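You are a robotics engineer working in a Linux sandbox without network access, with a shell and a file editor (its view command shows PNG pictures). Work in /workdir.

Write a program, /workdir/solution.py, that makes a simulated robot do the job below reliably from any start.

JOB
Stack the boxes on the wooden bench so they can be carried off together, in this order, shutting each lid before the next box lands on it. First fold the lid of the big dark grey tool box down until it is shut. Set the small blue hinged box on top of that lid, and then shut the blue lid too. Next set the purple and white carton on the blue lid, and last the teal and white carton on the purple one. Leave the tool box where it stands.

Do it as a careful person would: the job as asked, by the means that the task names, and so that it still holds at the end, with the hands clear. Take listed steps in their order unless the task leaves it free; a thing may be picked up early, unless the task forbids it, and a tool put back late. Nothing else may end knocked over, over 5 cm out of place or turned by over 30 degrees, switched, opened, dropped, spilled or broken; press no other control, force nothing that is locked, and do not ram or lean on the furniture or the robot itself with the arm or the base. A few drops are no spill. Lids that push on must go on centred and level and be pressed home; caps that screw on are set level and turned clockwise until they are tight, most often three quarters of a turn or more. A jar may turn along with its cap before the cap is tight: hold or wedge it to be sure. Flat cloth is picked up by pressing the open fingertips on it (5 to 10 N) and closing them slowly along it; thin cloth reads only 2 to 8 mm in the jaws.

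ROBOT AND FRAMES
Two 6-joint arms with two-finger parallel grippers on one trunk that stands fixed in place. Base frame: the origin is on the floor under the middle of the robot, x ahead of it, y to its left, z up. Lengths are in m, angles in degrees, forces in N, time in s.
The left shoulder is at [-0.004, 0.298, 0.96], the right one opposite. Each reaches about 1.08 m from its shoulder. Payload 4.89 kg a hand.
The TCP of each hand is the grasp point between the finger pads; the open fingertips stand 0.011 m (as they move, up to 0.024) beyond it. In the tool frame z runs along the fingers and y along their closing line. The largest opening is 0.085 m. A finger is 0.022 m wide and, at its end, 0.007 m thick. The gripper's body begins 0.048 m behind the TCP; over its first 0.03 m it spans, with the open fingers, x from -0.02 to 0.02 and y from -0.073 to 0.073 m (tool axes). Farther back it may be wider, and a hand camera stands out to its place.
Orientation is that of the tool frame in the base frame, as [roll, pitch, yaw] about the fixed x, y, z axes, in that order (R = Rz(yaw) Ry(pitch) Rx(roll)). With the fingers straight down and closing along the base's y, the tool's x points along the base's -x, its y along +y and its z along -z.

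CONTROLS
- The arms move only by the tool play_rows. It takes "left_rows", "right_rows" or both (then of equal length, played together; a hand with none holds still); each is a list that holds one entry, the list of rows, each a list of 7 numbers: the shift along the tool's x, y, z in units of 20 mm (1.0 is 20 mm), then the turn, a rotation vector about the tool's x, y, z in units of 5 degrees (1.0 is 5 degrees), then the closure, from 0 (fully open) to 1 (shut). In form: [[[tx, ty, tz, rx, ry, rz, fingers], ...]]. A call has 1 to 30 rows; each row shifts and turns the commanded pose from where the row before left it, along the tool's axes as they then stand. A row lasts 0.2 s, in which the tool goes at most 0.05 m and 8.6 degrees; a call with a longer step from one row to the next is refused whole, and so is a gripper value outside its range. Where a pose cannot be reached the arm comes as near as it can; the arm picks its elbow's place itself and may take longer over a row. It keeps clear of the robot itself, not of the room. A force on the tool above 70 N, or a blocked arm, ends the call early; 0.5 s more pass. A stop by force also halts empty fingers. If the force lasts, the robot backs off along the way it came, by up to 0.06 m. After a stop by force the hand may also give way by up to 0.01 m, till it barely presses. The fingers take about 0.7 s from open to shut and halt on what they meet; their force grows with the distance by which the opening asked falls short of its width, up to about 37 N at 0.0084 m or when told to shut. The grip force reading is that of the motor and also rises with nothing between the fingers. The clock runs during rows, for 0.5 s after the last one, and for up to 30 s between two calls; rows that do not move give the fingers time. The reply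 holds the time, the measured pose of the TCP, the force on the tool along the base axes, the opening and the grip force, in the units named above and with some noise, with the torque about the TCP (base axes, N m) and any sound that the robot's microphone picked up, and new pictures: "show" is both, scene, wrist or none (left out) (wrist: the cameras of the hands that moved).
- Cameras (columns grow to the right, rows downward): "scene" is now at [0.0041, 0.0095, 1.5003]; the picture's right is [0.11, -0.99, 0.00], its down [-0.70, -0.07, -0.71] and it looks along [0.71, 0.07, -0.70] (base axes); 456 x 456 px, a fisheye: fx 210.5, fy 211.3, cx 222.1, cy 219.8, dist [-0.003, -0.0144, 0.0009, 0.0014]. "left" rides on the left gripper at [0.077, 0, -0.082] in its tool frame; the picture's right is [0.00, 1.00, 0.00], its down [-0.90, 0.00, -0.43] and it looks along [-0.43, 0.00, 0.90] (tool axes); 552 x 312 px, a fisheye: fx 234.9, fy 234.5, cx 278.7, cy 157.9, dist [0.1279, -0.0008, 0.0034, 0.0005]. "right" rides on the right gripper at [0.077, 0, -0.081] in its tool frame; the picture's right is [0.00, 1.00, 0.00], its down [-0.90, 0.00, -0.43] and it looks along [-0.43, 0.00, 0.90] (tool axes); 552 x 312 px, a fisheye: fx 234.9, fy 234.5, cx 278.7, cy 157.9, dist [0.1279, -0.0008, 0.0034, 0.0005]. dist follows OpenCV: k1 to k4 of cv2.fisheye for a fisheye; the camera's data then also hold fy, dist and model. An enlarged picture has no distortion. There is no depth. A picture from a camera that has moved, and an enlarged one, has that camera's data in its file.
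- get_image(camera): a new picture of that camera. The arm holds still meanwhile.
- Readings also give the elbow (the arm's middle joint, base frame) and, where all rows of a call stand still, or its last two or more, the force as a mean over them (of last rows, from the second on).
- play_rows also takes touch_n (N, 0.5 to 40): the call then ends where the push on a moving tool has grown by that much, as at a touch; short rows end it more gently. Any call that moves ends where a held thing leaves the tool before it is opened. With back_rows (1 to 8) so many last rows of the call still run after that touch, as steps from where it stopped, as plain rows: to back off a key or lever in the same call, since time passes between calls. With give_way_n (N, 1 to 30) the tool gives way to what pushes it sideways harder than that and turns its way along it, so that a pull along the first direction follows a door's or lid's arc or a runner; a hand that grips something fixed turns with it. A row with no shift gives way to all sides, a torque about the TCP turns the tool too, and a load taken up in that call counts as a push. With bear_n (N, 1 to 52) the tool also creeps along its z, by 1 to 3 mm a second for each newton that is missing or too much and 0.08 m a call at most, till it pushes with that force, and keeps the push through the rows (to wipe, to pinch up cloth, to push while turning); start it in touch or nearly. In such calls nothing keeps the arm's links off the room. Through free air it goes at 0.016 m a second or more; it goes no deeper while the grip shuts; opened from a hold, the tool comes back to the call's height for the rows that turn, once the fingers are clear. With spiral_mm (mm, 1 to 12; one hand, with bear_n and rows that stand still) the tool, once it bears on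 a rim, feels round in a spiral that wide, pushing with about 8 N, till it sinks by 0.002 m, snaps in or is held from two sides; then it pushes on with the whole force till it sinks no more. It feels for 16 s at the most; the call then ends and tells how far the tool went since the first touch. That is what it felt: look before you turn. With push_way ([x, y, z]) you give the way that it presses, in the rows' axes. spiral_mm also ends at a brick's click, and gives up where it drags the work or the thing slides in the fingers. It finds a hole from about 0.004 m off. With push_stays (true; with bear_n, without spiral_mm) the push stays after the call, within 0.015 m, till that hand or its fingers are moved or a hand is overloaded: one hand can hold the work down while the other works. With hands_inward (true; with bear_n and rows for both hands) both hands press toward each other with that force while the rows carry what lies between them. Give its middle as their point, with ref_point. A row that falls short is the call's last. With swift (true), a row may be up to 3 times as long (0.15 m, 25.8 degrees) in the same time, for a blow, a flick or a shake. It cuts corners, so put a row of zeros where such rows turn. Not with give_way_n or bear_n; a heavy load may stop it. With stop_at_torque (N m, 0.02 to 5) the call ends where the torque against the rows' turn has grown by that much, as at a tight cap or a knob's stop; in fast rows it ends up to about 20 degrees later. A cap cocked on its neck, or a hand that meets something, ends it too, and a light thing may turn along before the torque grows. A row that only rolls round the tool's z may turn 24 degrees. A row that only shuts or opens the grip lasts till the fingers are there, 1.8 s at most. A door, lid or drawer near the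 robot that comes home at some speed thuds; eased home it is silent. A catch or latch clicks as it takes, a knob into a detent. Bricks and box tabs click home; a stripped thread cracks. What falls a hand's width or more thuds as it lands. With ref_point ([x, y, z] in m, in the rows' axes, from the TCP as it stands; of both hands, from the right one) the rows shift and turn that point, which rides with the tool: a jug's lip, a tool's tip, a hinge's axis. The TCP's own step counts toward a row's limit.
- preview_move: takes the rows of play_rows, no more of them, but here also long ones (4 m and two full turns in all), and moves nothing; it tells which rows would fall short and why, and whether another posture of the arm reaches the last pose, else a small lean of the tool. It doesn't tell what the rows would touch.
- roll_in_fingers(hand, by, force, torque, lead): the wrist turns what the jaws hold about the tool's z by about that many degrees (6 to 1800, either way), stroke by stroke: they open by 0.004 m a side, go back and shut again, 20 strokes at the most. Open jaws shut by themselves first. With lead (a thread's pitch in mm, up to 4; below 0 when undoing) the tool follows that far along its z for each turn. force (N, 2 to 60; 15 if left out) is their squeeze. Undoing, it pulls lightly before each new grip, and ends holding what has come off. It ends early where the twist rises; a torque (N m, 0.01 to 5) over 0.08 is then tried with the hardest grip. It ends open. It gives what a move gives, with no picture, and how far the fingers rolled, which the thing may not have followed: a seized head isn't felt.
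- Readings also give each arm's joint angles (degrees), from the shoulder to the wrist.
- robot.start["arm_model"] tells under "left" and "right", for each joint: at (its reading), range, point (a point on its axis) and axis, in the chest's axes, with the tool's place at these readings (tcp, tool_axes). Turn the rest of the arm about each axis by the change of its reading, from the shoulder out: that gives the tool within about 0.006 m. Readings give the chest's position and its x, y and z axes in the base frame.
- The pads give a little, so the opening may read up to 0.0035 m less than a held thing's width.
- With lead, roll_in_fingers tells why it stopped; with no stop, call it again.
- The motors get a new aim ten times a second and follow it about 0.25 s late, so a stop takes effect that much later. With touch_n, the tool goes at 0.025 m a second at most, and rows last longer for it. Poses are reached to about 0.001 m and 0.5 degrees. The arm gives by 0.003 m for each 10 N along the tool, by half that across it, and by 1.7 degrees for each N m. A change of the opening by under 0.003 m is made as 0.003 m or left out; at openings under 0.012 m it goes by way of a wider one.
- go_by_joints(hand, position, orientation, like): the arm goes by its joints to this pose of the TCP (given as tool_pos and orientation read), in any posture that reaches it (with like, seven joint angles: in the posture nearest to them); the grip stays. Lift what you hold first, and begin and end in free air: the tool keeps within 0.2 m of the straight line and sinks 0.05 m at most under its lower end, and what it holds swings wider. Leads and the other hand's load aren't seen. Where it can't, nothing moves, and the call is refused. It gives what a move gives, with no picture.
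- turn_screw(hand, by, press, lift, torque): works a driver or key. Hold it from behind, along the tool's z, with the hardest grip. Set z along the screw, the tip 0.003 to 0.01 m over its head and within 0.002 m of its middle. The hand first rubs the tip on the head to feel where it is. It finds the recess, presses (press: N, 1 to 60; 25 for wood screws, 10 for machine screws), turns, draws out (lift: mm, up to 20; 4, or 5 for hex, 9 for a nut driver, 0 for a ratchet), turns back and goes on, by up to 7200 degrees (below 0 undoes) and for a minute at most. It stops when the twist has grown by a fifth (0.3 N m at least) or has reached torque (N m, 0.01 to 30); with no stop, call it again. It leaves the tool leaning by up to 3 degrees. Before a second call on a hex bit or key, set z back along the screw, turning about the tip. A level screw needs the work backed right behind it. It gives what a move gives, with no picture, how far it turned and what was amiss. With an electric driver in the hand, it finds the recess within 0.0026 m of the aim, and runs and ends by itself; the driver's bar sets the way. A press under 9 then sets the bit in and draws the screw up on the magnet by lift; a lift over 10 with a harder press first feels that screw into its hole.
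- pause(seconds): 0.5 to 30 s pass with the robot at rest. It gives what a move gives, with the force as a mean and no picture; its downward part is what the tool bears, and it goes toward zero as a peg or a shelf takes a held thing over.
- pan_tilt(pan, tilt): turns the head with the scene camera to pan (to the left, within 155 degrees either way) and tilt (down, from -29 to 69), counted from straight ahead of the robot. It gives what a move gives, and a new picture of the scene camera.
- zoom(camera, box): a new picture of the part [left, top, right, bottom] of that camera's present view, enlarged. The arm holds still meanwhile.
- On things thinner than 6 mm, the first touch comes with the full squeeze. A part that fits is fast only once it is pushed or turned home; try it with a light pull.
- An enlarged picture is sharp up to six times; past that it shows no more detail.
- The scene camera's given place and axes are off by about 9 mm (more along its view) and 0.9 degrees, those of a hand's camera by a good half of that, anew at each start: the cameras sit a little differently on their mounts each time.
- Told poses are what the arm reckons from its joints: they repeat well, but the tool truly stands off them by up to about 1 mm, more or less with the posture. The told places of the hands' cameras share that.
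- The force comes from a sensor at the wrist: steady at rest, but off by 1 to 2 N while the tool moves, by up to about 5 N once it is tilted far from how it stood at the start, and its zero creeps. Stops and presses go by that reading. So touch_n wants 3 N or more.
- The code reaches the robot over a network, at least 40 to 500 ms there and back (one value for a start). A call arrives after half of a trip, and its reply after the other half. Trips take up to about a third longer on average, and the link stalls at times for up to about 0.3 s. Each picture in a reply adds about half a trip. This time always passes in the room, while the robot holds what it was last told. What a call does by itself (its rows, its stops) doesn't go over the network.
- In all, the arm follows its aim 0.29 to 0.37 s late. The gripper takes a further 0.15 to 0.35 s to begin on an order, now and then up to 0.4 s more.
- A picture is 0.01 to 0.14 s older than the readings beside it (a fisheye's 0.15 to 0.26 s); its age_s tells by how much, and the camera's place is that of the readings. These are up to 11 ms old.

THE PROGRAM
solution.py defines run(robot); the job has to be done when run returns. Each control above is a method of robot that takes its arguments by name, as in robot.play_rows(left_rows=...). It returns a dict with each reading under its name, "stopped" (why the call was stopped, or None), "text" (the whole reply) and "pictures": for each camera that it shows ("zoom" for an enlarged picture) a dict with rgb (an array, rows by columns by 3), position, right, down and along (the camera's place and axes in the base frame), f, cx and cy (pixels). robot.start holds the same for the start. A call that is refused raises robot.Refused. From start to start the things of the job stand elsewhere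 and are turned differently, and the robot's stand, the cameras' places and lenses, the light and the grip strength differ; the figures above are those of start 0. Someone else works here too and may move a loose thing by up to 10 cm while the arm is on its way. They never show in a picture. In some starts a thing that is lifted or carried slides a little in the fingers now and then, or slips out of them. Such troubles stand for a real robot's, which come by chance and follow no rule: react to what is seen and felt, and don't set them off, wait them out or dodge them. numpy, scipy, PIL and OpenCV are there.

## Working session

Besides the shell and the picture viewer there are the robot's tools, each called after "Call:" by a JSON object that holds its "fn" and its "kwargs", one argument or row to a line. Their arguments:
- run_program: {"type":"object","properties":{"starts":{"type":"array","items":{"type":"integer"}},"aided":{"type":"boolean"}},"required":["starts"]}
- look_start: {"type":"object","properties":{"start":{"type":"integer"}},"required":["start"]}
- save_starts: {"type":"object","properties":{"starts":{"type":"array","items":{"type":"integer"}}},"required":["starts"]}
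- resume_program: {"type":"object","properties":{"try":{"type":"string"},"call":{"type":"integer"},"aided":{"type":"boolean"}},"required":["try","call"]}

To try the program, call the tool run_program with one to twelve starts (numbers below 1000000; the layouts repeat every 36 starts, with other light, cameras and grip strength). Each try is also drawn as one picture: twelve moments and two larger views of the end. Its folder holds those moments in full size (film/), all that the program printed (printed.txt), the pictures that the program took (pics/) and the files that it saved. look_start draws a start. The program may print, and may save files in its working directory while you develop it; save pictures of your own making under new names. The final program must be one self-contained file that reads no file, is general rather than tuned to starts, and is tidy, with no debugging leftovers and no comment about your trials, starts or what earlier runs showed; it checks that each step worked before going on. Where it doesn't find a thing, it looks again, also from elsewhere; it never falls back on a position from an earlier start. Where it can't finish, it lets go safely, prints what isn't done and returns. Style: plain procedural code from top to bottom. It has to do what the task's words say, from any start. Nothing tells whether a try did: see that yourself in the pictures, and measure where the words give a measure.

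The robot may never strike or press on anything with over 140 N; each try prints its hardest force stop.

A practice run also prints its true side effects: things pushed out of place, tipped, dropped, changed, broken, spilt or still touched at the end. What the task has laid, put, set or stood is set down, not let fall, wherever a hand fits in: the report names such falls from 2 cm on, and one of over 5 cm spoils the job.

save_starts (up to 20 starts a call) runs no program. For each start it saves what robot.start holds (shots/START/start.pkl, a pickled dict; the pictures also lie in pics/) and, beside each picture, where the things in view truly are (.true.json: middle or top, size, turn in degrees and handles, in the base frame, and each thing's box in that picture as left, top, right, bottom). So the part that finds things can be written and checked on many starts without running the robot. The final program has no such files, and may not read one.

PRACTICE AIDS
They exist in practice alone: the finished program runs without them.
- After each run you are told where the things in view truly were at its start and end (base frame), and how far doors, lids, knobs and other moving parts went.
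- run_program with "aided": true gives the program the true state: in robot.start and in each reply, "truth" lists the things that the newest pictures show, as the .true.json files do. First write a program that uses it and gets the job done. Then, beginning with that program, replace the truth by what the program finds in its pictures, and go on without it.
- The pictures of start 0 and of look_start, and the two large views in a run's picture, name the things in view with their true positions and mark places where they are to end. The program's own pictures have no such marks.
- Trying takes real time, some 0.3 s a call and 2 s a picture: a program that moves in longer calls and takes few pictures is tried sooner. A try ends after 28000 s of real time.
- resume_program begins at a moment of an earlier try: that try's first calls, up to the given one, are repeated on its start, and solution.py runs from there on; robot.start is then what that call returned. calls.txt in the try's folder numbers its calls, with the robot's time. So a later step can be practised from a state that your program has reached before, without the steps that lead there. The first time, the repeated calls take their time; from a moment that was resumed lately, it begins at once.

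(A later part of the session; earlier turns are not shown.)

```bash
cd /workdir && python3 -c "
import pickle,json
for s in range(36):
    d=pickle.load(open(f'shots/{s}/start.pkl','rb'))
    T={}
    for c in ['scene','left','right']:
        for t in json.load(open(f'shots/{s}/pics/000_{c}.true.json'))['things']: T[t['name']]=t
    print(s, d['head pan, tilt'], d['chest position'], d['left_tool_pos'], d['right_tool_pos'])
    for n,t in T.items():
        print('    ',n,{k:v for k,v in t.items() if k not in('name','box','moves','tilt')})
"
python3 -c "
from PIL import Image
import pickle
for k in range(4):
    im=Image.new('RGB',(3*640,3*400))
    for i in range(9):
        s=k*9+i
        d=pickle.load(open(f'/workdir/shots/{s}/start.pkl','rb'))
        a=Image.fromarray(d['pictures']['scene']['rgb'])
        w,h=a.size
        a=a.crop((68,80,388,280)).resize((640,400),Image.LANCZOS)
        im.paste(a,((i%3)*640,(i//3)*400))
    im.save(f'/tmp/m{k}.png')
"
```

```text
0 [6.0, 44.8] [0.0001, 0.0001, 0.96] [0.3732, 0.104, 1.3662] [0.3565, -0.1536, 1.3648]
     second tool box lid {'centre': [0.99, 0.1, 1.117], 'handles': [[0.982, 0.1, 1.229]], 'axis': [0.0, 1.0, 0.0], 'pivot': [0.921, 0.1, 1.024], 'now': 105.0, 'shut_open': [0.0, 105.0]}
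     lunch box {'centre': [0.695, -0.445, 0.921], 'size': [0.21, 0.138, 0.043], 'yaw': 81.0, 'foot_top_z': [0.9, 0.943]}
     lunch box lid {'centre': [0.584, -0.428, 1.01], 'handles': [[0.583, -0.428, 1.081]], 'axis': [-0.15, -0.99, 0.0], 'pivot': [0.625, -0.434, 0.944], 'now': 105.0, 'shut_open': [0.0, 105.0]}
     staple carton {'centre': [0.975, 0.422, 0.922], 'size': [0.09, 0.06, 0.045], 'yaw': 49.0, 'foot_top_z': [0.9, 0.945]}
     anchor carton {'centre': [0.713, 0.374, 0.922], 'size': [0.09, 0.06, 0.045], 'yaw': 113.0, 'foot_top_z': [0.9, 0.945]}
1 [-6.4, 23.5] [0.0001, -0.0001, 0.9601] [0.3677, 0.1226, 1.3662] [0.3413, -0.1855, 1.3923]
     second tool box lid {'centre': [1.008, 0.05, 1.117], 'handles': [[1.0, 0.05, 1.229]], 'axis': [0.0, 1.0, 0.0], 'pivot': [0.939, 0.05, 1.024], 'now': 105.0, 'shut_open': [0.0, 105.0]}
     lunch box {'centre': [0.733, -0.5, 0.921], 'size': [0.21, 0.138, 0.043], 'yaw': 104.0, 'foot_top_z': [0.9, 0.943]}
     lunch box lid {'centre': [0.625, -0.528, 1.01], 'handles': [[0.623, -0.528, 1.081]], 'axis': [0.25, -0.97, 0.0], 'pivot': [0.664, -0.518, 0.944], 'now': 105.0, 'shut_open': [0.0, 105.0]}
     staple carton {'centre': [0.714, 0.338, 0.922], 'size': [0.09, 0.06, 0.045], 'yaw': -53.0, 'foot_top_z': [0.9, 0.945]}
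2 [8.4, 45.9] [-0.0001, -0.0001, 0.96] [0.3622, 0.1393, 1.3654] [0.361, -0.1427, 1.3657]
     second tool box lid {'centre': [0.961, 0.1, 1.117], 'handles': [[0.953, 0.1, 1.229]], 'axis': [0.0, 1.0, 0.0], 'pivot': [0.892, 0.1, 1.024], 'now': 105.0, 'shut_open': [0.0, 105.0]}
     lunch box {'centre': [0.744, -0.411, 0.921], 'size': [0.21, 0.138, 0.043], 'yaw': 128.0, 'foot_top_z': [0.9, 0.943]}
     lunch box lid {'centre': [0.656, -0.48, 1.01], 'handles': [[0.654, -0.481, 1.081]], 'axis': [0.62, -0.79, 0.0], 'pivot': [0.688, -0.455, 0.944], 'now': 105.0, 'shut_open': [0.0, 105.0]}
     staple carton {'centre': [0.637, 0.391, 0.922], 'size': [0.09, 0.06, 0.045], 'yaw': 162.0, 'foot_top_z': [0.9, 0.945]}
     anchor carton {'centre': [0.68, 0.546, 0.922], 'size': [0.09, 0.06, 0.045], 'yaw': 13.0, 'foot_top_z': [0.9, 0.945]}
3 [-7.2, 10.2] [0.0002, -0.0, 0.9599] [0.3773, 0.0903, 1.3661] [0.3211, -0.218, 1.4112]
     second tool box lid {'centre': [0.945, -0.028, 1.117], 'handles': [[0.937, -0.028, 1.229]], 'axis': [0.0, 1.0, 0.0], 'pivot': [0.876, -0.028, 1.024], 'now': 105.0, 'shut_open': [0.0, 105.0]}
     lunch box {'centre': [0.778, -0.592, 0.921], 'size': [0.21, 0.138, 0.043], 'yaw': 29.0, 'foot_top_z': [0.9, 0.943]}
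     lunch box lid {'centre': [0.724, -0.494, 1.01], 'handles': [[0.723, -0.492, 1.081]], 'axis': [-0.88, -0.48, 0.0], 'pivot': [0.744, -0.53, 0.944], 'now': 105.0, 'shut_open': [0.0, 105.0]}
     staple carton {'centre': [0.66, 0.469, 0.922], 'size': [0.09, 0.06, 0.045], 'yaw': -128.0, 'foot_top_z': [0.9, 0.945]}
     anchor carton {'centre': [0.698, 0.236, 0.922], 'size': [0.09, 0.06, 0.045], 'yaw': 14.0, 'foot_top_z': [0.9, 0.945]}
4 [-2.2, 39.9] [0.0001, 0.0001, 0.96] [0.3603, 0.1432, 1.3657] [0.3588, -0.1476, 1.3656]
     second tool box lid {'centre': [0.945, 0.131, 1.117], 'handles': [[0.937, 0.131, 1.229]], 'axis': [0.0, 1.0, 0.0], 'pivot': [0.876, 0.131, 1.024], 'now': 105.0, 'shut_open': [0.0, 105.0]}
     lunch box {'centre': [0.731, -0.37, 0.921], 'size': [0.21, 0.138, 0.043], 'yaw': 167.0, 'foot_top_z': [0.9, 0.943]}
     lunch box lid {'centre': [0.705, -0.479, 1.01], 'handles': [[0.705, -0.481, 1.081]], 'axis': [0.97, -0.23, 0.0], 'pivot': [0.715, -0.439, 0.944], 'now': 105.0, 'shut_open': [0.0, 105.0]}
     staple carton {'centre': [0.732, 0.565, 0.922], 'size': [0.09, 0.06, 0.045], 'yaw': 154.0, 'foot_top_z': [0.9, 0.945]}
     anchor carton {'centre': [0.842, 0.399, 0.922], 'size': [0.09, 0.06, 0.045], 'yaw': 17.0, 'foot_top_z': [0.9, 0.945]}
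5 [-4.2, 22.2] [0.0, 0.0, 0.9602] [0.3514, 0.165, 1.4043] [0.3634, -0.1348, 1.3658]
     second tool box lid {'centre': [0.945, 0.133, 1.117], 'handles': [[0.937, 0.133, 1.229]], 'axis': [0.0, 1.0, 0.0], 'pivot': [0.876, 0.133, 1.024], 'now': 105.0, 'shut_open': [0.0, 105.0]}
     lunch box {'centre': [0.73, -0.326, 0.921], 'size': [0.21, 0.138, 0.043], 'yaw': 171.0, 'foot_top_z': [0.9, 0.943]}
     lunch box lid {'centre': [0.713, -0.437, 1.01], 'handles': [[0.713, -0.439, 1.081]], 'axis': [0.99, -0.15, 0.0], 'pivot': [0.719, -0.396, 0.944], 'now': 105.0, 'shut_open': [0.0, 105.0]}
     staple carton {'centre': [0.714, 0.484, 0.922], 'size': [0.09, 0.06, 0.045], 'yaw': 98.0, 'foot_top_z': [0.9, 0.945]}
     anchor carton {'centre': [0.811, 0.482, 0.922], 'size': [0.09, 0.06, 0.045], 'yaw': -69.0, 'foot_top_z': [0.9, 0.945]}
6 [-4.8, 44.7] [0.0, 0.0001, 0.96] [0.362, 0.1396, 1.3657] [0.3283, -0.2071, 1.3656]
     second tool box lid {'centre': [0.99, 0.0, 1.117], 'handles': [[0.982, 0.0, 1.229]], 'axis': [0.0, 1.0, 0.0], 'pivot': [0.921, 0.0, 1.024], 'now': 105.0, 'shut_open': [0.0, 105.0]}
     lunch box {'centre': [0.713, -0.365, 0.921], 'size': [0.21, 0.138, 0.043], 'yaw': 178.0, 'foot_top_z': [0.9, 0.943]}
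     lunch box lid {'centre': [0.71, -0.477, 1.01], 'handles': [[0.71, -0.479, 1.081]], 'axis': [1.0, -0.03, 0.0], 'pivot': [0.711, -0.436, 0.944], 'now': 105.0, 'shut_open': [0.0, 105.0]}
     staple carton {'centre': [0.682, 0.436, 0.922], 'size': [0.09, 0.06, 0.045], 'yaw': -114.0, 'foot_top_z': [0.9, 0.945]}
     anchor carton {'centre': [0.99, 0.183, 0.922], 'size': [0.09, 0.06, 0.045], 'yaw': -27.0, 'foot_top_z': [0.9, 0.945]}
7 [21.9, 22.0] [-0.0001, -0.0002, 0.9598] [0.3303, 0.2038, 1.3656] [0.3788, -0.0845, 1.3654]
     second tool box lid {'centre': [0.945, 0.138, 1.117], 'handles': [[0.937, 0.138, 1.229]], 'axis': [0.0, 1.0, 0.0], 'pivot': [0.876, 0.138, 1.024], 'now': 105.0, 'shut_open': [0.0, 105.0]}
     lunch box {'centre': [0.753, -0.289, 0.921], 'size': [0.21, 0.138, 0.043], 'yaw': -81.0, 'foot_top_z': [0.9, 0.943]}
     lunch box lid {'centre': [0.863, -0.272, 1.01], 'handles': [[0.865, -0.271, 1.081]], 'axis': [-0.15, 0.99, 0.0], 'pivot': [0.823, -0.278, 0.944], 'now': 105.0, 'shut_open': [0.0, 105.0]}
     staple carton {'centre': [0.659, 0.683, 0.922], 'size': [0.09, 0.06, 0.045], 'yaw': -151.0, 'foot_top_z': [0.9, 0.945]}
     anchor carton {'centre': [0.962, 0.479, 0.922], 'size': [0.09, 0.06, 0.045], 'yaw': -54.0, 'foot_top_z': [0.9, 0.945]}
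8 [-3.1, 38.7] [-0.0, 0.0, 0.9599] [0.3631, 0.1358, 1.3879] [0.3588, -0.1478, 1.4139]
     second tool box lid {'centre': [0.995, 0.11, 1.117], 'handles': [[0.987, 0.11, 1.229]], 'axis': [0.0, 1.0, 0.0], 'pivot': [0.926, 0.11, 1.024], 'now': 105.0, 'shut_open': [0.0, 105.0]}
     lunch box {'centre': [0.772, -0.408, 0.921], 'size': [0.21, 0.138, 0.043], 'yaw': 136.0, 'foot_top_z': [0.9, 0.943]}
     lunch box lid {'centre': [0.695, -0.489, 1.01], 'handles': [[0.693, -0.49, 1.081]], 'axis': [0.72, -0.69, 0.0], 'pivot': [0.723, -0.459, 0.944], 'now': 105.0, 'shut_open': [0.0, 105.0]}
     staple carton {'centre': [0.72, 0.502, 0.922], 'size': [0.09, 0.06, 0.045], 'yaw': -41.0, 'foot_top_z': [0.9, 0.945]}
     anchor carton {'centre': [0.746, 0.616, 0.922], 'size': [0.09, 0.06, 0.045], 'yaw': -20.0, 'foot_top_z': [0.9, 0.945]}
9 [-2.6, 26.4] [-0.0001, 0.0, 0.9601] [0.3668, 0.1278, 1.3655] [0.3198, -0.2202, 1.3652]
     second tool box lid {'centre': [0.942, 0.05, 1.117], 'handles': [[0.934, 0.05, 1.229]], 'axis': [0.0, 1.0, 0.0], 'pivot': [0.873, 0.05, 1.024], 'now': 105.0, 'shut_open': [0.0, 105.0]}
     lunch box {'centre': [0.827, -0.493, 0.921], 'size': [0.21, 0.138, 0.043], 'yaw': -6.0, 'foot_top_z': [0.9, 0.943]}
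     lunch box lid {'centre': [0.839, -0.382, 1.01], 'handles': [[0.839, -0.38, 1.081]], 'axis': [-0.99, 0.11, 0.0], 'pivot': [0.835, -0.422, 0.944], 'now': 105.0, 'shut_open': [0.0, 105.0]}
     staple carton {'centre': [0.821, 0.327, 0.922], 'size': [0.09, 0.06, 0.045], 'yaw': 88.0, 'foot_top_z': [0.9, 0.945]}
     anchor carton {'centre': [0.968, 0.232, 0.922], 'size': [0.09, 0.06, 0.045], 'yaw': -51.0, 'foot_top_z': [0.9, 0.945]}
10 [2.5, 29.4] [-0.0001, 0.0, 0.9601] [0.382, 0.0667, 1.3658] [0.3438, -0.1792, 1.3653]
     second tool box lid {'centre': [0.945, 0.052, 1.117], 'handles': [[0.937, 0.052, 1.229]], 'axis': [0.0, 1.0, 0.0], 'pivot': [0.876, 0.052, 1.024], 'now': 105.0, 'shut_open': [0.0, 105.0]}
     lunch box {'centre': [0.744, -0.507, 0.921], 'size': [0.21, 0.138, 0.043], 'yaw': 60.0, 'foot_top_z': [0.9, 0.943]}
     lunch box lid {'centre': [0.647, -0.451, 1.01], 'handles': [[0.645, -0.45, 1.081]], 'axis': [-0.5, -0.87, 0.0], 'pivot': [0.682, -0.472, 0.944], 'now': 105.0, 'shut_open': [0.0, 105.0]}
     staple carton {'centre': [0.659, 0.337, 0.922], 'size': [0.09, 0.06, 0.045], 'yaw': 44.0, 'foot_top_z': [0.9, 0.945]}
     anchor carton {'centre': [0.847, 0.326, 0.922], 'size': [0.09, 0.06, 0.045], 'yaw': 180.0, 'foot_top_z': [0.9, 0.945]}
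11 [-4.3, 9.5] [-0.0, 0.0002, 0.9601] [0.3749, 0.0999, 1.3656] [0.3505, -0.1663, 1.3655]
     second tool box lid {'centre': [0.983, 0.05, 1.117], 'handles': [[0.975, 0.05, 1.229]], 'axis': [0.0, 1.0, 0.0], 'pivot': [0.914, 0.05, 1.024], 'now': 105.0, 'shut_open': [0.0, 105.0]}
     lunch box {'centre': [0.744, -0.464, 0.921], 'size': [0.21, 0.138, 0.043], 'yaw': 176.0, 'foot_top_z': [0.9, 0.943]}
     lunch box lid {'centre': [0.736, -0.576, 1.01], 'handles': [[0.736, -0.578, 1.081]], 'axis': [1.0, -0.07, 0.0], 'pivot': [0.739, -0.535, 0.944], 'now': 105.0, 'shut_open': [0.0, 105.0]}
     staple carton {'centre': [0.712, 0.436, 0.922], 'size': [0.09, 0.06, 0.045], 'yaw': 122.0, 'foot_top_z': [0.9, 0.945]}
     anchor carton {'centre': [0.916, 0.325, 0.922], 'size': [0.09, 0.06, 0.045], 'yaw': -132.0, 'foot_top_z': [0.9, 0.945]}
12 [-6.4, 14.1] [-0.0001, -0.0, 0.9599] [0.3816, 0.0699, 1.3658] [0.3439, -0.1798, 1.3659]
     second tool box lid {'centre': [0.957, 0.0, 1.117], 'handles': [[0.949, 0.0, 1.229]], 'axis': [0.0, 1.0, 0.0], 'pivot': [0.888, 0.0, 1.024], 'now': 105.0, 'shut_open': [0.0, 105.0]}
     lunch box {'centre': [0.692, -0.549, 0.921], 'size': [0.21, 0.138, 0.043], 'yaw': -130.0, 'foot_top_z': [0.9, 0.943]}
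     lunch box lid {'centre': [0.777, -0.621, 1.01], 'handles': [[0.779, -0.622, 1.081]], 'axis': [0.65, 0.76, 0.0], 'pivot': [0.746, -0.595, 0.944], 'now': 105.0, 'shut_open': [0.0, 105.0]}
     staple carton {'centre': [0.863, 0.363, 0.922], 'size': [0.09, 0.06, 0.045], 'yaw': -150.0, 'foot_top_z': [0.9, 0.945]}
     anchor carton {'centre': [0.7, 0.471, 0.922], 'size': [0.09, 0.06, 0.045], 'yaw': 95.0, 'foot_top_z': [0.9, 0.945]}
13 [-5.5, 32.2] [-0.0, -0.0001, 0.9598] [0.3629, 0.1395, 1.4037] [0.3521, -0.163, 1.3652]
     second tool box lid {'centre': [0.996, 0.05, 1.117], 'handles': [[0.988, 0.05, 1.229]], 'axis': [0.0, 1.0, 0.0], 'pivot': [0.927, 0.05, 1.024], 'now': 105.0, 'shut_open': [0.0, 105.0]}
     lunch box {'centre': [0.705, -0.345, 0.921], 'size': [0.21, 0.138, 0.043], 'yaw': -153.0, 'foot_top_z': [0.9, 0.943]}
     lunch box lid {'centre': [0.756, -0.445, 1.01], 'handles': [[0.757, -0.446, 1.081]], 'axis': [0.89, 0.45, 0.0], 'pivot': [0.737, -0.408, 0.944], 'now': 105.0, 'shut_open': [0.0, 105.0]}
     staple carton {'centre': [0.639, 0.144, 0.922], 'size': [0.09, 0.06, 0.045], 'yaw': 98.0, 'foot_top_z': [0.9, 0.945]}
     anchor carton {'centre': [0.975, 0.356, 0.922], 'size': [0.09, 0.06, 0.045], 'yaw': 91.0, 'foot_top_z': [0.9, 0.945]}
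14 [-6.8, 15.5] [0.0001, 0.0002, 0.96] [0.3778, 0.0891, 1.4041] [0.3292, -0.2057, 1.3662]
     second tool box lid {'centre': [0.932, 0.05, 1.117], 'handles': [[0.924, 0.05, 1.229]], 'axis': [0.0, 1.0, 0.0], 'pivot': [0.863, 0.05, 1.024], 'now': 105.0, 'shut_open': [0.0, 105.0]}
     lunch box {'centre': [0.702, -0.54, 0.921], 'size': [0.21, 0.138, 0.043], 'yaw': 68.0, 'foot_top_z': [0.9, 0.943]}
     lunch box lid {'centre': [0.599, -0.498, 1.01], 'handles': [[0.597, -0.497, 1.081]], 'axis': [-0.38, -0.93, 0.0], 'pivot': [0.636, -0.513, 0.944], 'now': 105.0, 'shut_open': [0.0, 105.0]}
     staple carton {'centre': [0.705, 0.385, 0.922], 'size': [0.09, 0.06, 0.045], 'yaw': 92.0, 'foot_top_z': [0.9, 0.945]}
     anchor carton {'centre': [0.65, 0.553, 0.922], 'size': [0.09, 0.06, 0.045], 'yaw': -124.0, 'foot_top_z': [0.9, 0.945]}
15 [13.8, 19.6] [0.0, -0.0, 0.9601] [0.3424, 0.1823, 1.3658] [0.3626, -0.1375, 1.3653]
     second tool box lid {'centre': [0.945, 0.083, 1.117], 'handles': [[0.937, 0.083, 1.229]], 'axis': [0.0, 1.0, 0.0], 'pivot': [0.876, 0.083, 1.024], 'now': 105.0, 'shut_open': [0.0, 105.0]}
     lunch box {'centre': [0.735, -0.339, 0.921], 'size': [0.21, 0.138, 0.043], 'yaw': -58.0, 'foot_top_z': [0.9, 0.943]}
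     lunch box lid {'centre': [0.83, -0.279, 1.01], 'handles': [[0.831, -0.278, 1.081]], 'axis': [-0.53, 0.85, 0.0], 'pivot': [0.795, -0.301, 0.944], 'now': 105.0, 'shut_open': [0.0, 105.0]}
     staple carton {'centre': [0.663, 0.442, 0.922], 'size': [0.09, 0.06, 0.045], 'yaw': 76.0, 'foot_top_z': [0.9, 0.945]}
     anchor carton {'centre': [0.761, 0.409, 0.922], 'size': [0.09, 0.06, 0.045], 'yaw': 115.0, 'foot_top_z': [0.9, 0.945]}
16 [14.3, 20.1] [0.0001, -0.0001, 0.96] [0.331, 0.2029, 1.3655] [0.3604, -0.1441, 1.3659]
     second tool box lid {'centre': [0.995, 0.106, 1.117], 'handles': [[0.987, 0.106, 1.229]], 'axis': [0.0, 1.0, 0.0], 'pivot': [0.926, 0.106, 1.024], 'now': 105.0, 'shut_open': [0.0, 105.0]}
     lunch box {'centre': [0.846, -0.215, 0.921], 'size': [0.21, 0.138, 0.043], 'yaw': -162.0, 'foot_top_z': [0.9, 0.943]}
     lunch box lid {'centre': [0.88, -0.321, 1.01], 'handles': [[0.881, -0.323, 1.081]], 'axis': [0.95, 0.31, 0.0], 'pivot': [0.868, -0.283, 0.944], 'now': 105.0, 'shut_open': [0.0, 105.0]}
     staple carton {'centre': [0.698, 0.42, 0.922], 'size': [0.09, 0.06, 0.045], 'yaw': 166.0, 'foot_top_z': [0.9, 0.945]}
     anchor carton {'centre': [0.784, 0.555, 0.922], 'size': [0.09, 0.06, 0.045], 'yaw': -83.0, 'foot_top_z': [0.9, 0.945]}
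17 [7.8, 29.2] [0.0001, -0.0001, 0.9599] [0.3646, 0.1325, 1.3658] [0.3454, -0.1769, 1.3656]
     second tool box lid {'centre': [0.895, 0.092, 1.117], 'handles': [[0.887, 0.092, 1.229]], 'axis': [0.0, 1.0, 0.0], 'pivot': [0.826, 0.092, 1.024], 'now': 105.0, 'shut_open': [0.0, 105.0]}
     lunch box {'centre': [0.673, -0.421, 0.921], 'size': [0.21, 0.138, 0.043], 'yaw': 38.0, 'foot_top_z': [0.9, 0.943]}
     lunch box lid {'centre': [0.605, -0.333, 1.01], 'handles': [[0.603, -0.331, 1.081]], 'axis': [-0.79, -0.61, 0.0], 'pivot': [0.63, -0.365, 0.944], 'now': 105.0, 'shut_open': [0.0, 105.0]}
     staple carton {'centre': [0.632, 0.597, 0.922], 'size': [0.09, 0.06, 0.045], 'yaw': 138.0, 'foot_top_z': [0.9, 0.945]}
     anchor carton {'centre': [0.914, 0.436, 0.922], 'size': [0.09, 0.06, 0.045], 'yaw': -133.0, 'foot_top_z': [0.9, 0.945]}
18 [-2.6, 26.6] [0.0002, -0.0001, 0.9599] [0.3648, 0.1321, 1.3652] [0.3506, -0.1677, 1.3649]
     second tool box lid {'centre': [0.895, 0.05, 1.117], 'handles': [[0.887, 0.05, 1.229]], 'axis': [0.0, 1.0, 0.0], 'pivot': [0.826, 0.05, 1.024], 'now': 105.0, 'shut_open': [0.0, 105.0]}
     lunch box {'centre': [0.732, -0.356, 0.921], 'size': [0.21, 0.138, 0.043], 'yaw': -53.0, 'foot_top_z': [0.9, 0.943]}
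     lunch box lid {'centre': [0.821, -0.289, 1.01], 'handles': [[0.823, -0.288, 1.081]], 'axis': [-0.6, 0.8, 0.0], 'pivot': [0.789, -0.313, 0.944], 'now': 105.0, 'shut_open': [0.0, 105.0]}
     staple carton {'centre': [0.673, 0.403, 0.922], 'size': [0.09, 0.06, 0.045], 'yaw': -172.0, 'foot_top_z': [0.9, 0.945]}
     anchor carton {'centre': [0.822, 0.336, 0.922], 'size': [0.09, 0.06, 0.045], 'yaw': -19.0, 'foot_top_z': [0.9, 0.945]}
19 [14.4, 20.9] [-0.0002, -0.0001, 0.96] [0.3623, 0.1385, 1.3945] [0.3695, -0.1189, 1.3906]
     second tool box lid {'centre': [0.895, 0.105, 1.117], 'handles': [[0.887, 0.105, 1.229]], 'axis': [0.0, 1.0, 0.0], 'pivot': [0.826, 0.105, 1.024], 'now': 105.0, 'shut_open': [0.0, 105.0]}
     lunch box {'centre': [0.738, -0.326, 0.921], 'size': [0.21, 0.138, 0.043], 'yaw': -5.0, 'foot_top_z': [0.9, 0.943]}
     lunch box lid {'centre': [0.747, -0.215, 1.01], 'handles': [[0.747, -0.213, 1.081]], 'axis': [-1.0, 0.08, 0.0], 'pivot': [0.744, -0.255, 0.944], 'now': 105.0, 'shut_open': [0.0, 105.0]}
     staple carton {'centre': [0.613, 0.396, 0.922], 'size': [0.09, 0.06, 0.045], 'yaw': 38.0, 'foot_top_z': [0.9, 0.945]}
     anchor carton {'centre': [0.83, 0.454, 0.922], 'size': [0.09, 0.06, 0.045], 'yaw': 76.0, 'foot_top_z': [0.9, 0.945]}
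20 [4.3, 50.0] [-0.0, 0.0001, 0.9601] [0.3803, 0.0788, 1.3655] [0.3244, -0.2139, 1.3652]
     second tool box lid {'centre': [0.988, 0.05, 1.117], 'handles': [[0.98, 0.05, 1.229]], 'axis': [0.0, 1.0, 0.0], 'pivot': [0.919, 0.05, 1.024], 'now': 105.0, 'shut_open': [0.0, 105.0]}
     lunch box {'centre': [0.745, -0.466, 0.921], 'size': [0.21, 0.138, 0.043], 'yaw': -42.0, 'foot_top_z': [0.9, 0.943]}
     lunch box lid {'centre': [0.819, -0.382, 1.01], 'handles': [[0.821, -0.381, 1.081]], 'axis': [-0.75, 0.66, 0.0], 'pivot': [0.792, -0.413, 0.944], 'now': 105.0, 'shut_open': [0.0, 105.0]}
     staple carton {'centre': [0.967, 0.397, 0.922], 'size': [0.09, 0.06, 0.045], 'yaw': -101.0, 'foot_top_z': [0.9, 0.945]}
21 [5.7, 19.1] [-0.0001, -0.0, 0.96] [0.3715, 0.1117, 1.3656] [0.3487, -0.1723, 1.3663]
     second tool box lid {'centre': [0.945, 0.036, 1.117], 'handles': [[0.937, 0.036, 1.229]], 'axis': [0.0, 1.0, 0.0], 'pivot': [0.876, 0.036, 1.024], 'now': 105.0, 'shut_open': [0.0, 105.0]}
     lunch box {'centre': [0.797, -0.452, 0.921], 'size': [0.21, 0.138, 0.043], 'yaw': -73.0, 'foot_top_z': [0.9, 0.943]}
     lunch box lid {'centre': [0.904, -0.42, 1.01], 'handles': [[0.906, -0.419, 1.081]], 'axis': [-0.29, 0.96, 0.0], 'pivot': [0.865, -0.431, 0.944], 'now': 105.0, 'shut_open': [0.0, 105.0]}
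     staple carton {'centre': [0.71, 0.421, 0.922], 'size': [0.09, 0.06, 0.045], 'yaw': -127.0, 'foot_top_z': [0.9, 0.945]}
     anchor carton {'centre': [0.992, 0.383, 0.922], 'size': [0.09, 0.06, 0.045], 'yaw': 107.0, 'foot_top_z': [0.9, 0.945]}
22 [13.0, 15.8] [-0.0001, 0.0002, 0.96] [0.3489, 0.171, 1.4048] [0.3667, -0.1268, 1.3652]
     second tool box lid {'centre': [0.94, 0.1, 1.117], 'handles': [[0.932, 0.1, 1.229]], 'axis': [0.0, 1.0, 0.0], 'pivot': [0.871, 0.1, 1.024], 'now': 105.0, 'shut_open': [0.0, 105.0]}
     lunch box {'centre': [0.893, -0.255, 0.921], 'size': [0.21, 0.138, 0.043], 'yaw': 99.0, 'foot_top_z': [0.9, 0.943]}
     lunch box lid {'centre': [0.782, -0.272, 1.01], 'handles': [[0.78, -0.272, 1.081]], 'axis': [0.15, -0.99, 0.0], 'pivot': [0.823, -0.266, 0.944], 'now': 105.0, 'shut_open': [0.0, 105.0]}
     staple carton {'centre': [0.703, 0.423, 0.922], 'size': [0.09, 0.06, 0.045], 'yaw': -87.0, 'foot_top_z': [0.9, 0.945]}
     anchor carton {'centre': [0.908, 0.398, 0.922], 'size': [0.09, 0.06, 0.045], 'yaw': -77.0, 'foot_top_z': [0.9, 0.945]}
23 [-16.2, 14.8] [0.0002, -0.0, 0.96] [0.3776, 0.0922, 1.3875] [0.3388, -0.1882, 1.3655]
     second tool box lid {'centre': [0.945, 0.044, 1.117], 'handles': [[0.937, 0.044, 1.229]], 'axis': [0.0, 1.0, 0.0], 'pivot': [0.876, 0.044, 1.024], 'now': 105.0, 'shut_open': [0.0, 105.0]}
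     lunch box {'centre': [0.723, -0.53, 0.921], 'size': [0.21, 0.138, 0.043], 'yaw': -20.0, 'foot_top_z': [0.9, 0.943]}
     lunch box lid {'centre': [0.761, -0.425, 1.01], 'handles': [[0.761, -0.423, 1.081]], 'axis': [-0.94, 0.34, 0.0], 'pivot': [0.747, -0.463, 0.944], 'now': 105.0, 'shut_open': [0.0, 105.0]}
     staple carton {'centre': [0.761, 0.349, 0.922], 'size': [0.09, 0.06, 0.045], 'yaw': 102.0, 'foot_top_z': [0.9, 0.945]}
     anchor carton {'centre': [0.928, 0.323, 0.922], 'size': [0.09, 0.06, 0.045], 'yaw': -75.0, 'foot_top_z': [0.9, 0.945]}
24 [2.8, 18.6] [-0.0001, -0.0, 0.96] [0.3514, 0.1642, 1.3657] [0.3532, -0.1616, 1.3659]
     second tool box lid {'centre': [0.945, 0.069, 1.117], 'handles': [[0.937, 0.069, 1.229]], 'axis': [0.0, 1.0, 0.0], 'pivot': [0.876, 0.069, 1.024], 'now': 105.0, 'shut_open': [0.0, 105.0]}
     lunch box {'centre': [0.721, -0.307, 0.921], 'size': [0.21, 0.138, 0.043], 'yaw': -148.0, 'foot_top_z': [0.9, 0.943]}
     lunch box lid {'centre': [0.781, -0.402, 1.01], 'handles': [[0.782, -0.403, 1.081]], 'axis': [0.85, 0.53, 0.0], 'pivot': [0.759, -0.367, 0.944], 'now': 105.0, 'shut_open': [0.0, 105.0]}
     staple carton {'centre': [0.726, 0.355, 0.922], 'size': [0.09, 0.06, 0.045], 'yaw': -132.0, 'foot_top_z': [0.9, 0.945]}
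     anchor carton {'centre': [0.879, 0.43, 0.922], 'size': [0.09, 0.06, 0.045], 'yaw': 37.0, 'foot_top_z': [0.9, 0.945]}
25 [-6.3, 44.5] [0.0002, -0.0, 0.96] [0.3717, 0.1104, 1.3905] [0.3327, -0.1987, 1.3655]
     second tool box lid {'centre': [0.895, 0.067, 1.117], 'handles': [[0.887, 0.067, 1.229]], 'axis': [0.0, 1.0, 0.0], 'pivot': [0.826, 0.067, 1.024], 'now': 105.0, 'shut_open': [0.0, 105.0]}
     lunch box {'centre': [0.677, -0.382, 0.921], 'size': [0.21, 0.138, 0.043], 'yaw': 108.0, 'foot_top_z': [0.9, 0.943]}
     lunch box lid {'centre': [0.57, -0.416, 1.01], 'handles': [[0.569, -0.416, 1.081]], 'axis': [0.3, -0.95, 0.0], 'pivot': [0.609, -0.403, 0.944], 'now': 105.0, 'shut_open': [0.0, 105.0]}
     staple carton {'centre': [0.641, 0.472, 0.922], 'size': [0.09, 0.06, 0.045], 'yaw': 26.0, 'foot_top_z': [0.9, 0.945]}
     anchor carton {'centre': [0.811, 0.406, 0.922], 'size': [0.09, 0.06, 0.045], 'yaw': 119.0, 'foot_top_z': [0.9, 0.945]}
26 [-14.6, 33.4] [-0.0001, -0.0001, 0.96] [0.3528, 0.162, 1.3656] [0.3603, -0.1454, 1.3652]
     second tool box lid {'centre': [0.928, 0.05, 1.117], 'handles': [[0.92, 0.05, 1.229]], 'axis': [0.0, 1.0, 0.0], 'pivot': [0.859, 0.05, 1.024], 'now': 105.0, 'shut_open': [0.0, 105.0]}
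     lunch box {'centre': [0.721, -0.427, 0.921], 'size': [0.21, 0.138, 0.043], 'yaw': 39.0, 'foot_top_z': [0.9, 0.943]}
     lunch box lid {'centre': [0.65, -0.34, 1.01], 'handles': [[0.649, -0.339, 1.081]], 'axis': [-0.77, -0.63, 0.0], 'pivot': [0.676, -0.372, 0.944], 'now': 105.0, 'shut_open': [0.0, 105.0]}
     staple carton {'centre': [0.847, 0.351, 0.922], 'size': [0.09, 0.06, 0.045], 'yaw': 62.0, 'foot_top_z': [0.9, 0.945]}
     anchor carton {'centre': [0.724, 0.51, 0.922], 'size': [0.09, 0.06, 0.045], 'yaw': -18.0, 'foot_top_z': [0.9, 0.945]}
27 [-7.5, 34.8] [-0.0001, -0.0, 0.9601] [0.3623, 0.1382, 1.4026] [0.343, -0.1815, 1.3656]
     second tool box lid {'centre': [1.004, 0.1, 1.117], 'handles': [[0.996, 0.1, 1.229]], 'axis': [0.0, 1.0, 0.0], 'pivot': [0.935, 0.1, 1.024], 'now': 105.0, 'shut_open': [0.0, 105.0]}
     lunch box {'centre': [0.788, -0.5, 0.921], 'size': [0.21, 0.138, 0.043], 'yaw': -123.0, 'foot_top_z': [0.9, 0.943]}
     lunch box lid {'centre': [0.882, -0.561, 1.01], 'handles': [[0.883, -0.562, 1.081]], 'axis': [0.54, 0.84, 0.0], 'pivot': [0.848, -0.539, 0.944], 'now': 105.0, 'shut_open': [0.0, 105.0]}
     staple carton {'centre': [0.751, 0.48, 0.922], 'size': [0.09, 0.06, 0.045], 'yaw': 122.0, 'foot_top_z': [0.9, 0.945]}
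28 [-6.3, 12.6] [-0.0, -0.0001, 0.96] [0.3605, 0.1432, 1.3652] [0.3509, -0.1655, 1.4085]
     second tool box lid {'centre': [0.918, 0.05, 1.117], 'handles': [[0.91, 0.05, 1.229]], 'axis': [0.0, 1.0, 0.0], 'pivot': [0.849, 0.05, 1.024], 'now': 105.0, 'shut_open': [0.0, 105.0]}
     lunch box {'centre': [0.791, -0.419, 0.921], 'size': [0.21, 0.138, 0.043], 'yaw': -146.0, 'foot_top_z': [0.9, 0.943]}
     lunch box lid {'centre': [0.854, -0.511, 1.01], 'handles': [[0.855, -0.513, 1.081]], 'axis': [0.83, 0.56, 0.0], 'pivot': [0.831, -0.478, 0.944], 'now': 105.0, 'shut_open': [0.0, 105.0]}
     staple carton {'centre': [0.9, 0.355, 0.922], 'size': [0.09, 0.06, 0.045], 'yaw': 34.0, 'foot_top_z': [0.9, 0.945]}
29 [-21.5, 31.3] [0.0001, -0.0, 0.9598] [0.369, 0.1201, 1.3963] [0.3322, -0.2009, 1.3657]
     second tool box lid {'centre': [0.945, 0.032, 1.117], 'handles': [[0.937, 0.032, 1.229]], 'axis': [0.0, 1.0, 0.0], 'pivot': [0.876, 0.032, 1.024], 'now': 105.0, 'shut_open': [0.0, 105.0]}
     lunch box {'centre': [0.715, -0.421, 0.921], 'size': [0.21, 0.138, 0.043], 'yaw': -166.0, 'foot_top_z': [0.9, 0.943]}
     lunch box lid {'centre': [0.742, -0.529, 1.01], 'handles': [[0.743, -0.531, 1.081]], 'axis': [0.97, 0.24, 0.0], 'pivot': [0.732, -0.49, 0.944], 'now': 105.0, 'shut_open': [0.0, 105.0]}
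     staple carton {'centre': [0.931, 0.295, 0.922], 'size': [0.09, 0.06, 0.045], 'yaw': 147.0, 'foot_top_z': [0.9, 0.945]}
30 [15.7, 45.5] [0.0001, 0.0, 0.9601] [0.3656, 0.1291, 1.3657] [0.3682, -0.1241, 1.4014]
     second tool box lid {'centre': [0.942, 0.1, 1.117], 'handles': [[0.934, 0.1, 1.229]], 'axis': [0.0, 1.0, 0.0], 'pivot': [0.873, 0.1, 1.024], 'now': 105.0, 'shut_open': [0.0, 105.0]}
     lunch box {'centre': [0.819, -0.273, 0.921], 'size': [0.21, 0.138, 0.043], 'yaw': -126.0, 'foot_top_z': [0.9, 0.943]}
     lunch box lid {'centre': [0.91, -0.338, 1.01], 'handles': [[0.911, -0.34, 1.081]], 'axis': [0.58, 0.81, 0.0], 'pivot': [0.877, -0.315, 0.944], 'now': 105.0, 'shut_open': [0.0, 105.0]}
     staple carton {'centre': [0.687, 0.4, 0.922], 'size': [0.09, 0.06, 0.045], 'yaw': 90.0, 'foot_top_z': [0.9, 0.945]}
     anchor carton {'centre': [0.802, 0.421, 0.922], 'size': [0.09, 0.06, 0.045], 'yaw': -34.0, 'foot_top_z': [0.9, 0.945]}
31 [-1.4, 22.3] [-0.0, -0.0001, 0.96] [0.3732, 0.1058, 1.3656] [0.3657, -0.1309, 1.4055]
     second tool box lid {'centre': [0.853, 0.1, 1.117], 'handles': [[0.845, 0.1, 1.229]], 'axis': [0.0, 1.0, 0.0], 'pivot': [0.784, 0.1, 1.024], 'now': 105.0, 'shut_open': [0.0, 105.0]}
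     lunch box {'centre': [0.739, -0.427, 0.921], 'size': [0.21, 0.138, 0.043], 'yaw': 132.0, 'foot_top_z': [0.9, 0.943]}
     lunch box lid {'centre': [0.656, -0.502, 1.01], 'handles': [[0.655, -0.503, 1.081]], 'axis': [0.67, -0.74, 0.0], 'pivot': [0.686, -0.475, 0.944], 'now': 105.0, 'shut_open': [0.0, 105.0]}
     staple carton {'centre': [0.623, 0.621, 0.922], 'size': [0.09, 0.06, 0.045], 'yaw': -172.0, 'foot_top_z': [0.9, 0.945]}
     anchor carton {'centre': [0.921, 0.38, 0.922], 'size': [0.09, 0.06, 0.045], 'yaw': 113.0, 'foot_top_z': [0.9, 0.945]}
32 [-22.6, 28.6] [-0.0, 0.0001, 0.96] [0.3693, 0.1166, 1.3659] [0.3309, -0.2032, 1.3659]
     second tool box lid {'centre': [0.895, 0.003, 1.117], 'handles': [[0.887, 0.003, 1.229]], 'axis': [0.0, 1.0, 0.0], 'pivot': [0.826, 0.003, 1.024], 'now': 105.0, 'shut_open': [0.0, 105.0]}
     lunch box {'centre': [0.754, -0.554, 0.921], 'size': [0.21, 0.138, 0.043], 'yaw': -6.0, 'foot_top_z': [0.9, 0.943]}
     lunch box lid {'centre': [0.766, -0.443, 1.01], 'handles': [[0.766, -0.441, 1.081]], 'axis': [-0.99, 0.1, 0.0], 'pivot': [0.761, -0.483, 0.944], 'now': 105.0, 'shut_open': [0.0, 105.0]}
     staple carton {'centre': [0.681, 0.3, 0.922], 'size': [0.09, 0.06, 0.045], 'yaw': -45.0, 'foot_top_z': [0.9, 0.945]}
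     anchor carton {'centre': [0.843, 0.34, 0.922], 'size': [0.09, 0.06, 0.045], 'yaw': -115.0, 'foot_top_z': [0.9, 0.945]}
33 [-16.8, 28.0] [-0.0001, -0.0001, 0.9599] [0.363, 0.1353, 1.3658] [0.333, -0.1975, 1.4164]
     second tool box lid {'centre': [0.9, 0.0, 1.117], 'handles': [[0.892, 0.0, 1.229]], 'axis': [0.0, 1.0, 0.0], 'pivot': [0.831, 0.0, 1.024], 'now': 105.0, 'shut_open': [0.0, 105.0]}
     lunch box {'centre': [0.759, -0.435, 0.921], 'size': [0.21, 0.138, 0.043], 'yaw': 45.0, 'foot_top_z': [0.9, 0.943]}
     lunch box lid {'centre': [0.68, -0.356, 1.01], 'handles': [[0.679, -0.354, 1.081]], 'axis': [-0.71, -0.7, 0.0], 'pivot': [0.709, -0.385, 0.944], 'now': 105.0, 'shut_open': [0.0, 105.0]}
     staple carton {'centre': [0.744, 0.363, 0.922], 'size': [0.09, 0.06, 0.045], 'yaw': -78.0, 'foot_top_z': [0.9, 0.945]}
     anchor carton {'centre': [0.882, 0.246, 0.922], 'size': [0.09, 0.06, 0.045], 'yaw': -82.0, 'foot_top_z': [0.9, 0.945]}
34 [7.3, 41.5] [0.0, -0.0002, 0.96] [0.3669, 0.1254, 1.3658] [0.34, -0.1862, 1.3649]
     second tool box lid {'centre': [0.896, 0.1, 1.117], 'handles': [[0.888, 0.1, 1.229]], 'axis': [0.0, 1.0, 0.0], 'pivot': [0.827, 0.1, 1.024], 'now': 105.0, 'shut_open': [0.0, 105.0]}
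     lunch box {'centre': [0.8, -0.396, 0.921], 'size': [0.21, 0.138, 0.043], 'yaw': -165.0, 'foot_top_z': [0.9, 0.943]}
     lunch box lid {'centre': [0.829, -0.504, 1.01], 'handles': [[0.829, -0.506, 1.081]], 'axis': [0.97, 0.26, 0.0], 'pivot': [0.818, -0.465, 0.944], 'now': 105.0, 'shut_open': [0.0, 105.0]}
     staple carton {'centre': [0.654, 0.471, 0.922], 'size': [0.09, 0.06, 0.045], 'yaw': -118.0, 'foot_top_z': [0.9, 0.945]}
     anchor carton {'centre': [0.933, 0.473, 0.922], 'size': [0.09, 0.06, 0.045], 'yaw': 94.0, 'foot_top_z': [0.9, 0.945]}
35 [9.6, 37.6] [-0.0001, 0.0001, 0.9601] [0.3584, 0.1493, 1.3656] [0.3387, -0.1898, 1.3657]
     second tool box lid {'centre': [0.96, 0.05, 1.117], 'handles': [[0.952, 0.05, 1.229]], 'axis': [0.0, 1.0, 0.0], 'pivot': [0.891, 0.05, 1.024], 'now': 105.0, 'shut_open': [0.0, 105.0]}
     lunch box {'centre': [0.812, -0.495, 0.921], 'size': [0.21, 0.138, 0.043], 'yaw': -8.0, 'foot_top_z': [0.9, 0.943]}
     lunch box lid {'centre': [0.828, -0.384, 1.01], 'handles': [[0.829, -0.382, 1.081]], 'axis': [-0.99, 0.15, 0.0], 'pivot': [0.822, -0.425, 0.944], 'now': 105.0, 'shut_open': [0.0, 105.0]}
     staple carton {'centre': [0.762, 0.528, 0.922], 'size': [0.09, 0.06, 0.045], 'yaw': -69.0, 'foot_top_z': [0.9, 0.945]}
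     anchor carton {'centre': [0.998, 0.299, 0.922], 'size': [0.09, 0.06, 0.045], 'yaw': 158.0, 'foot_top_z': [0.9, 0.945]}
```

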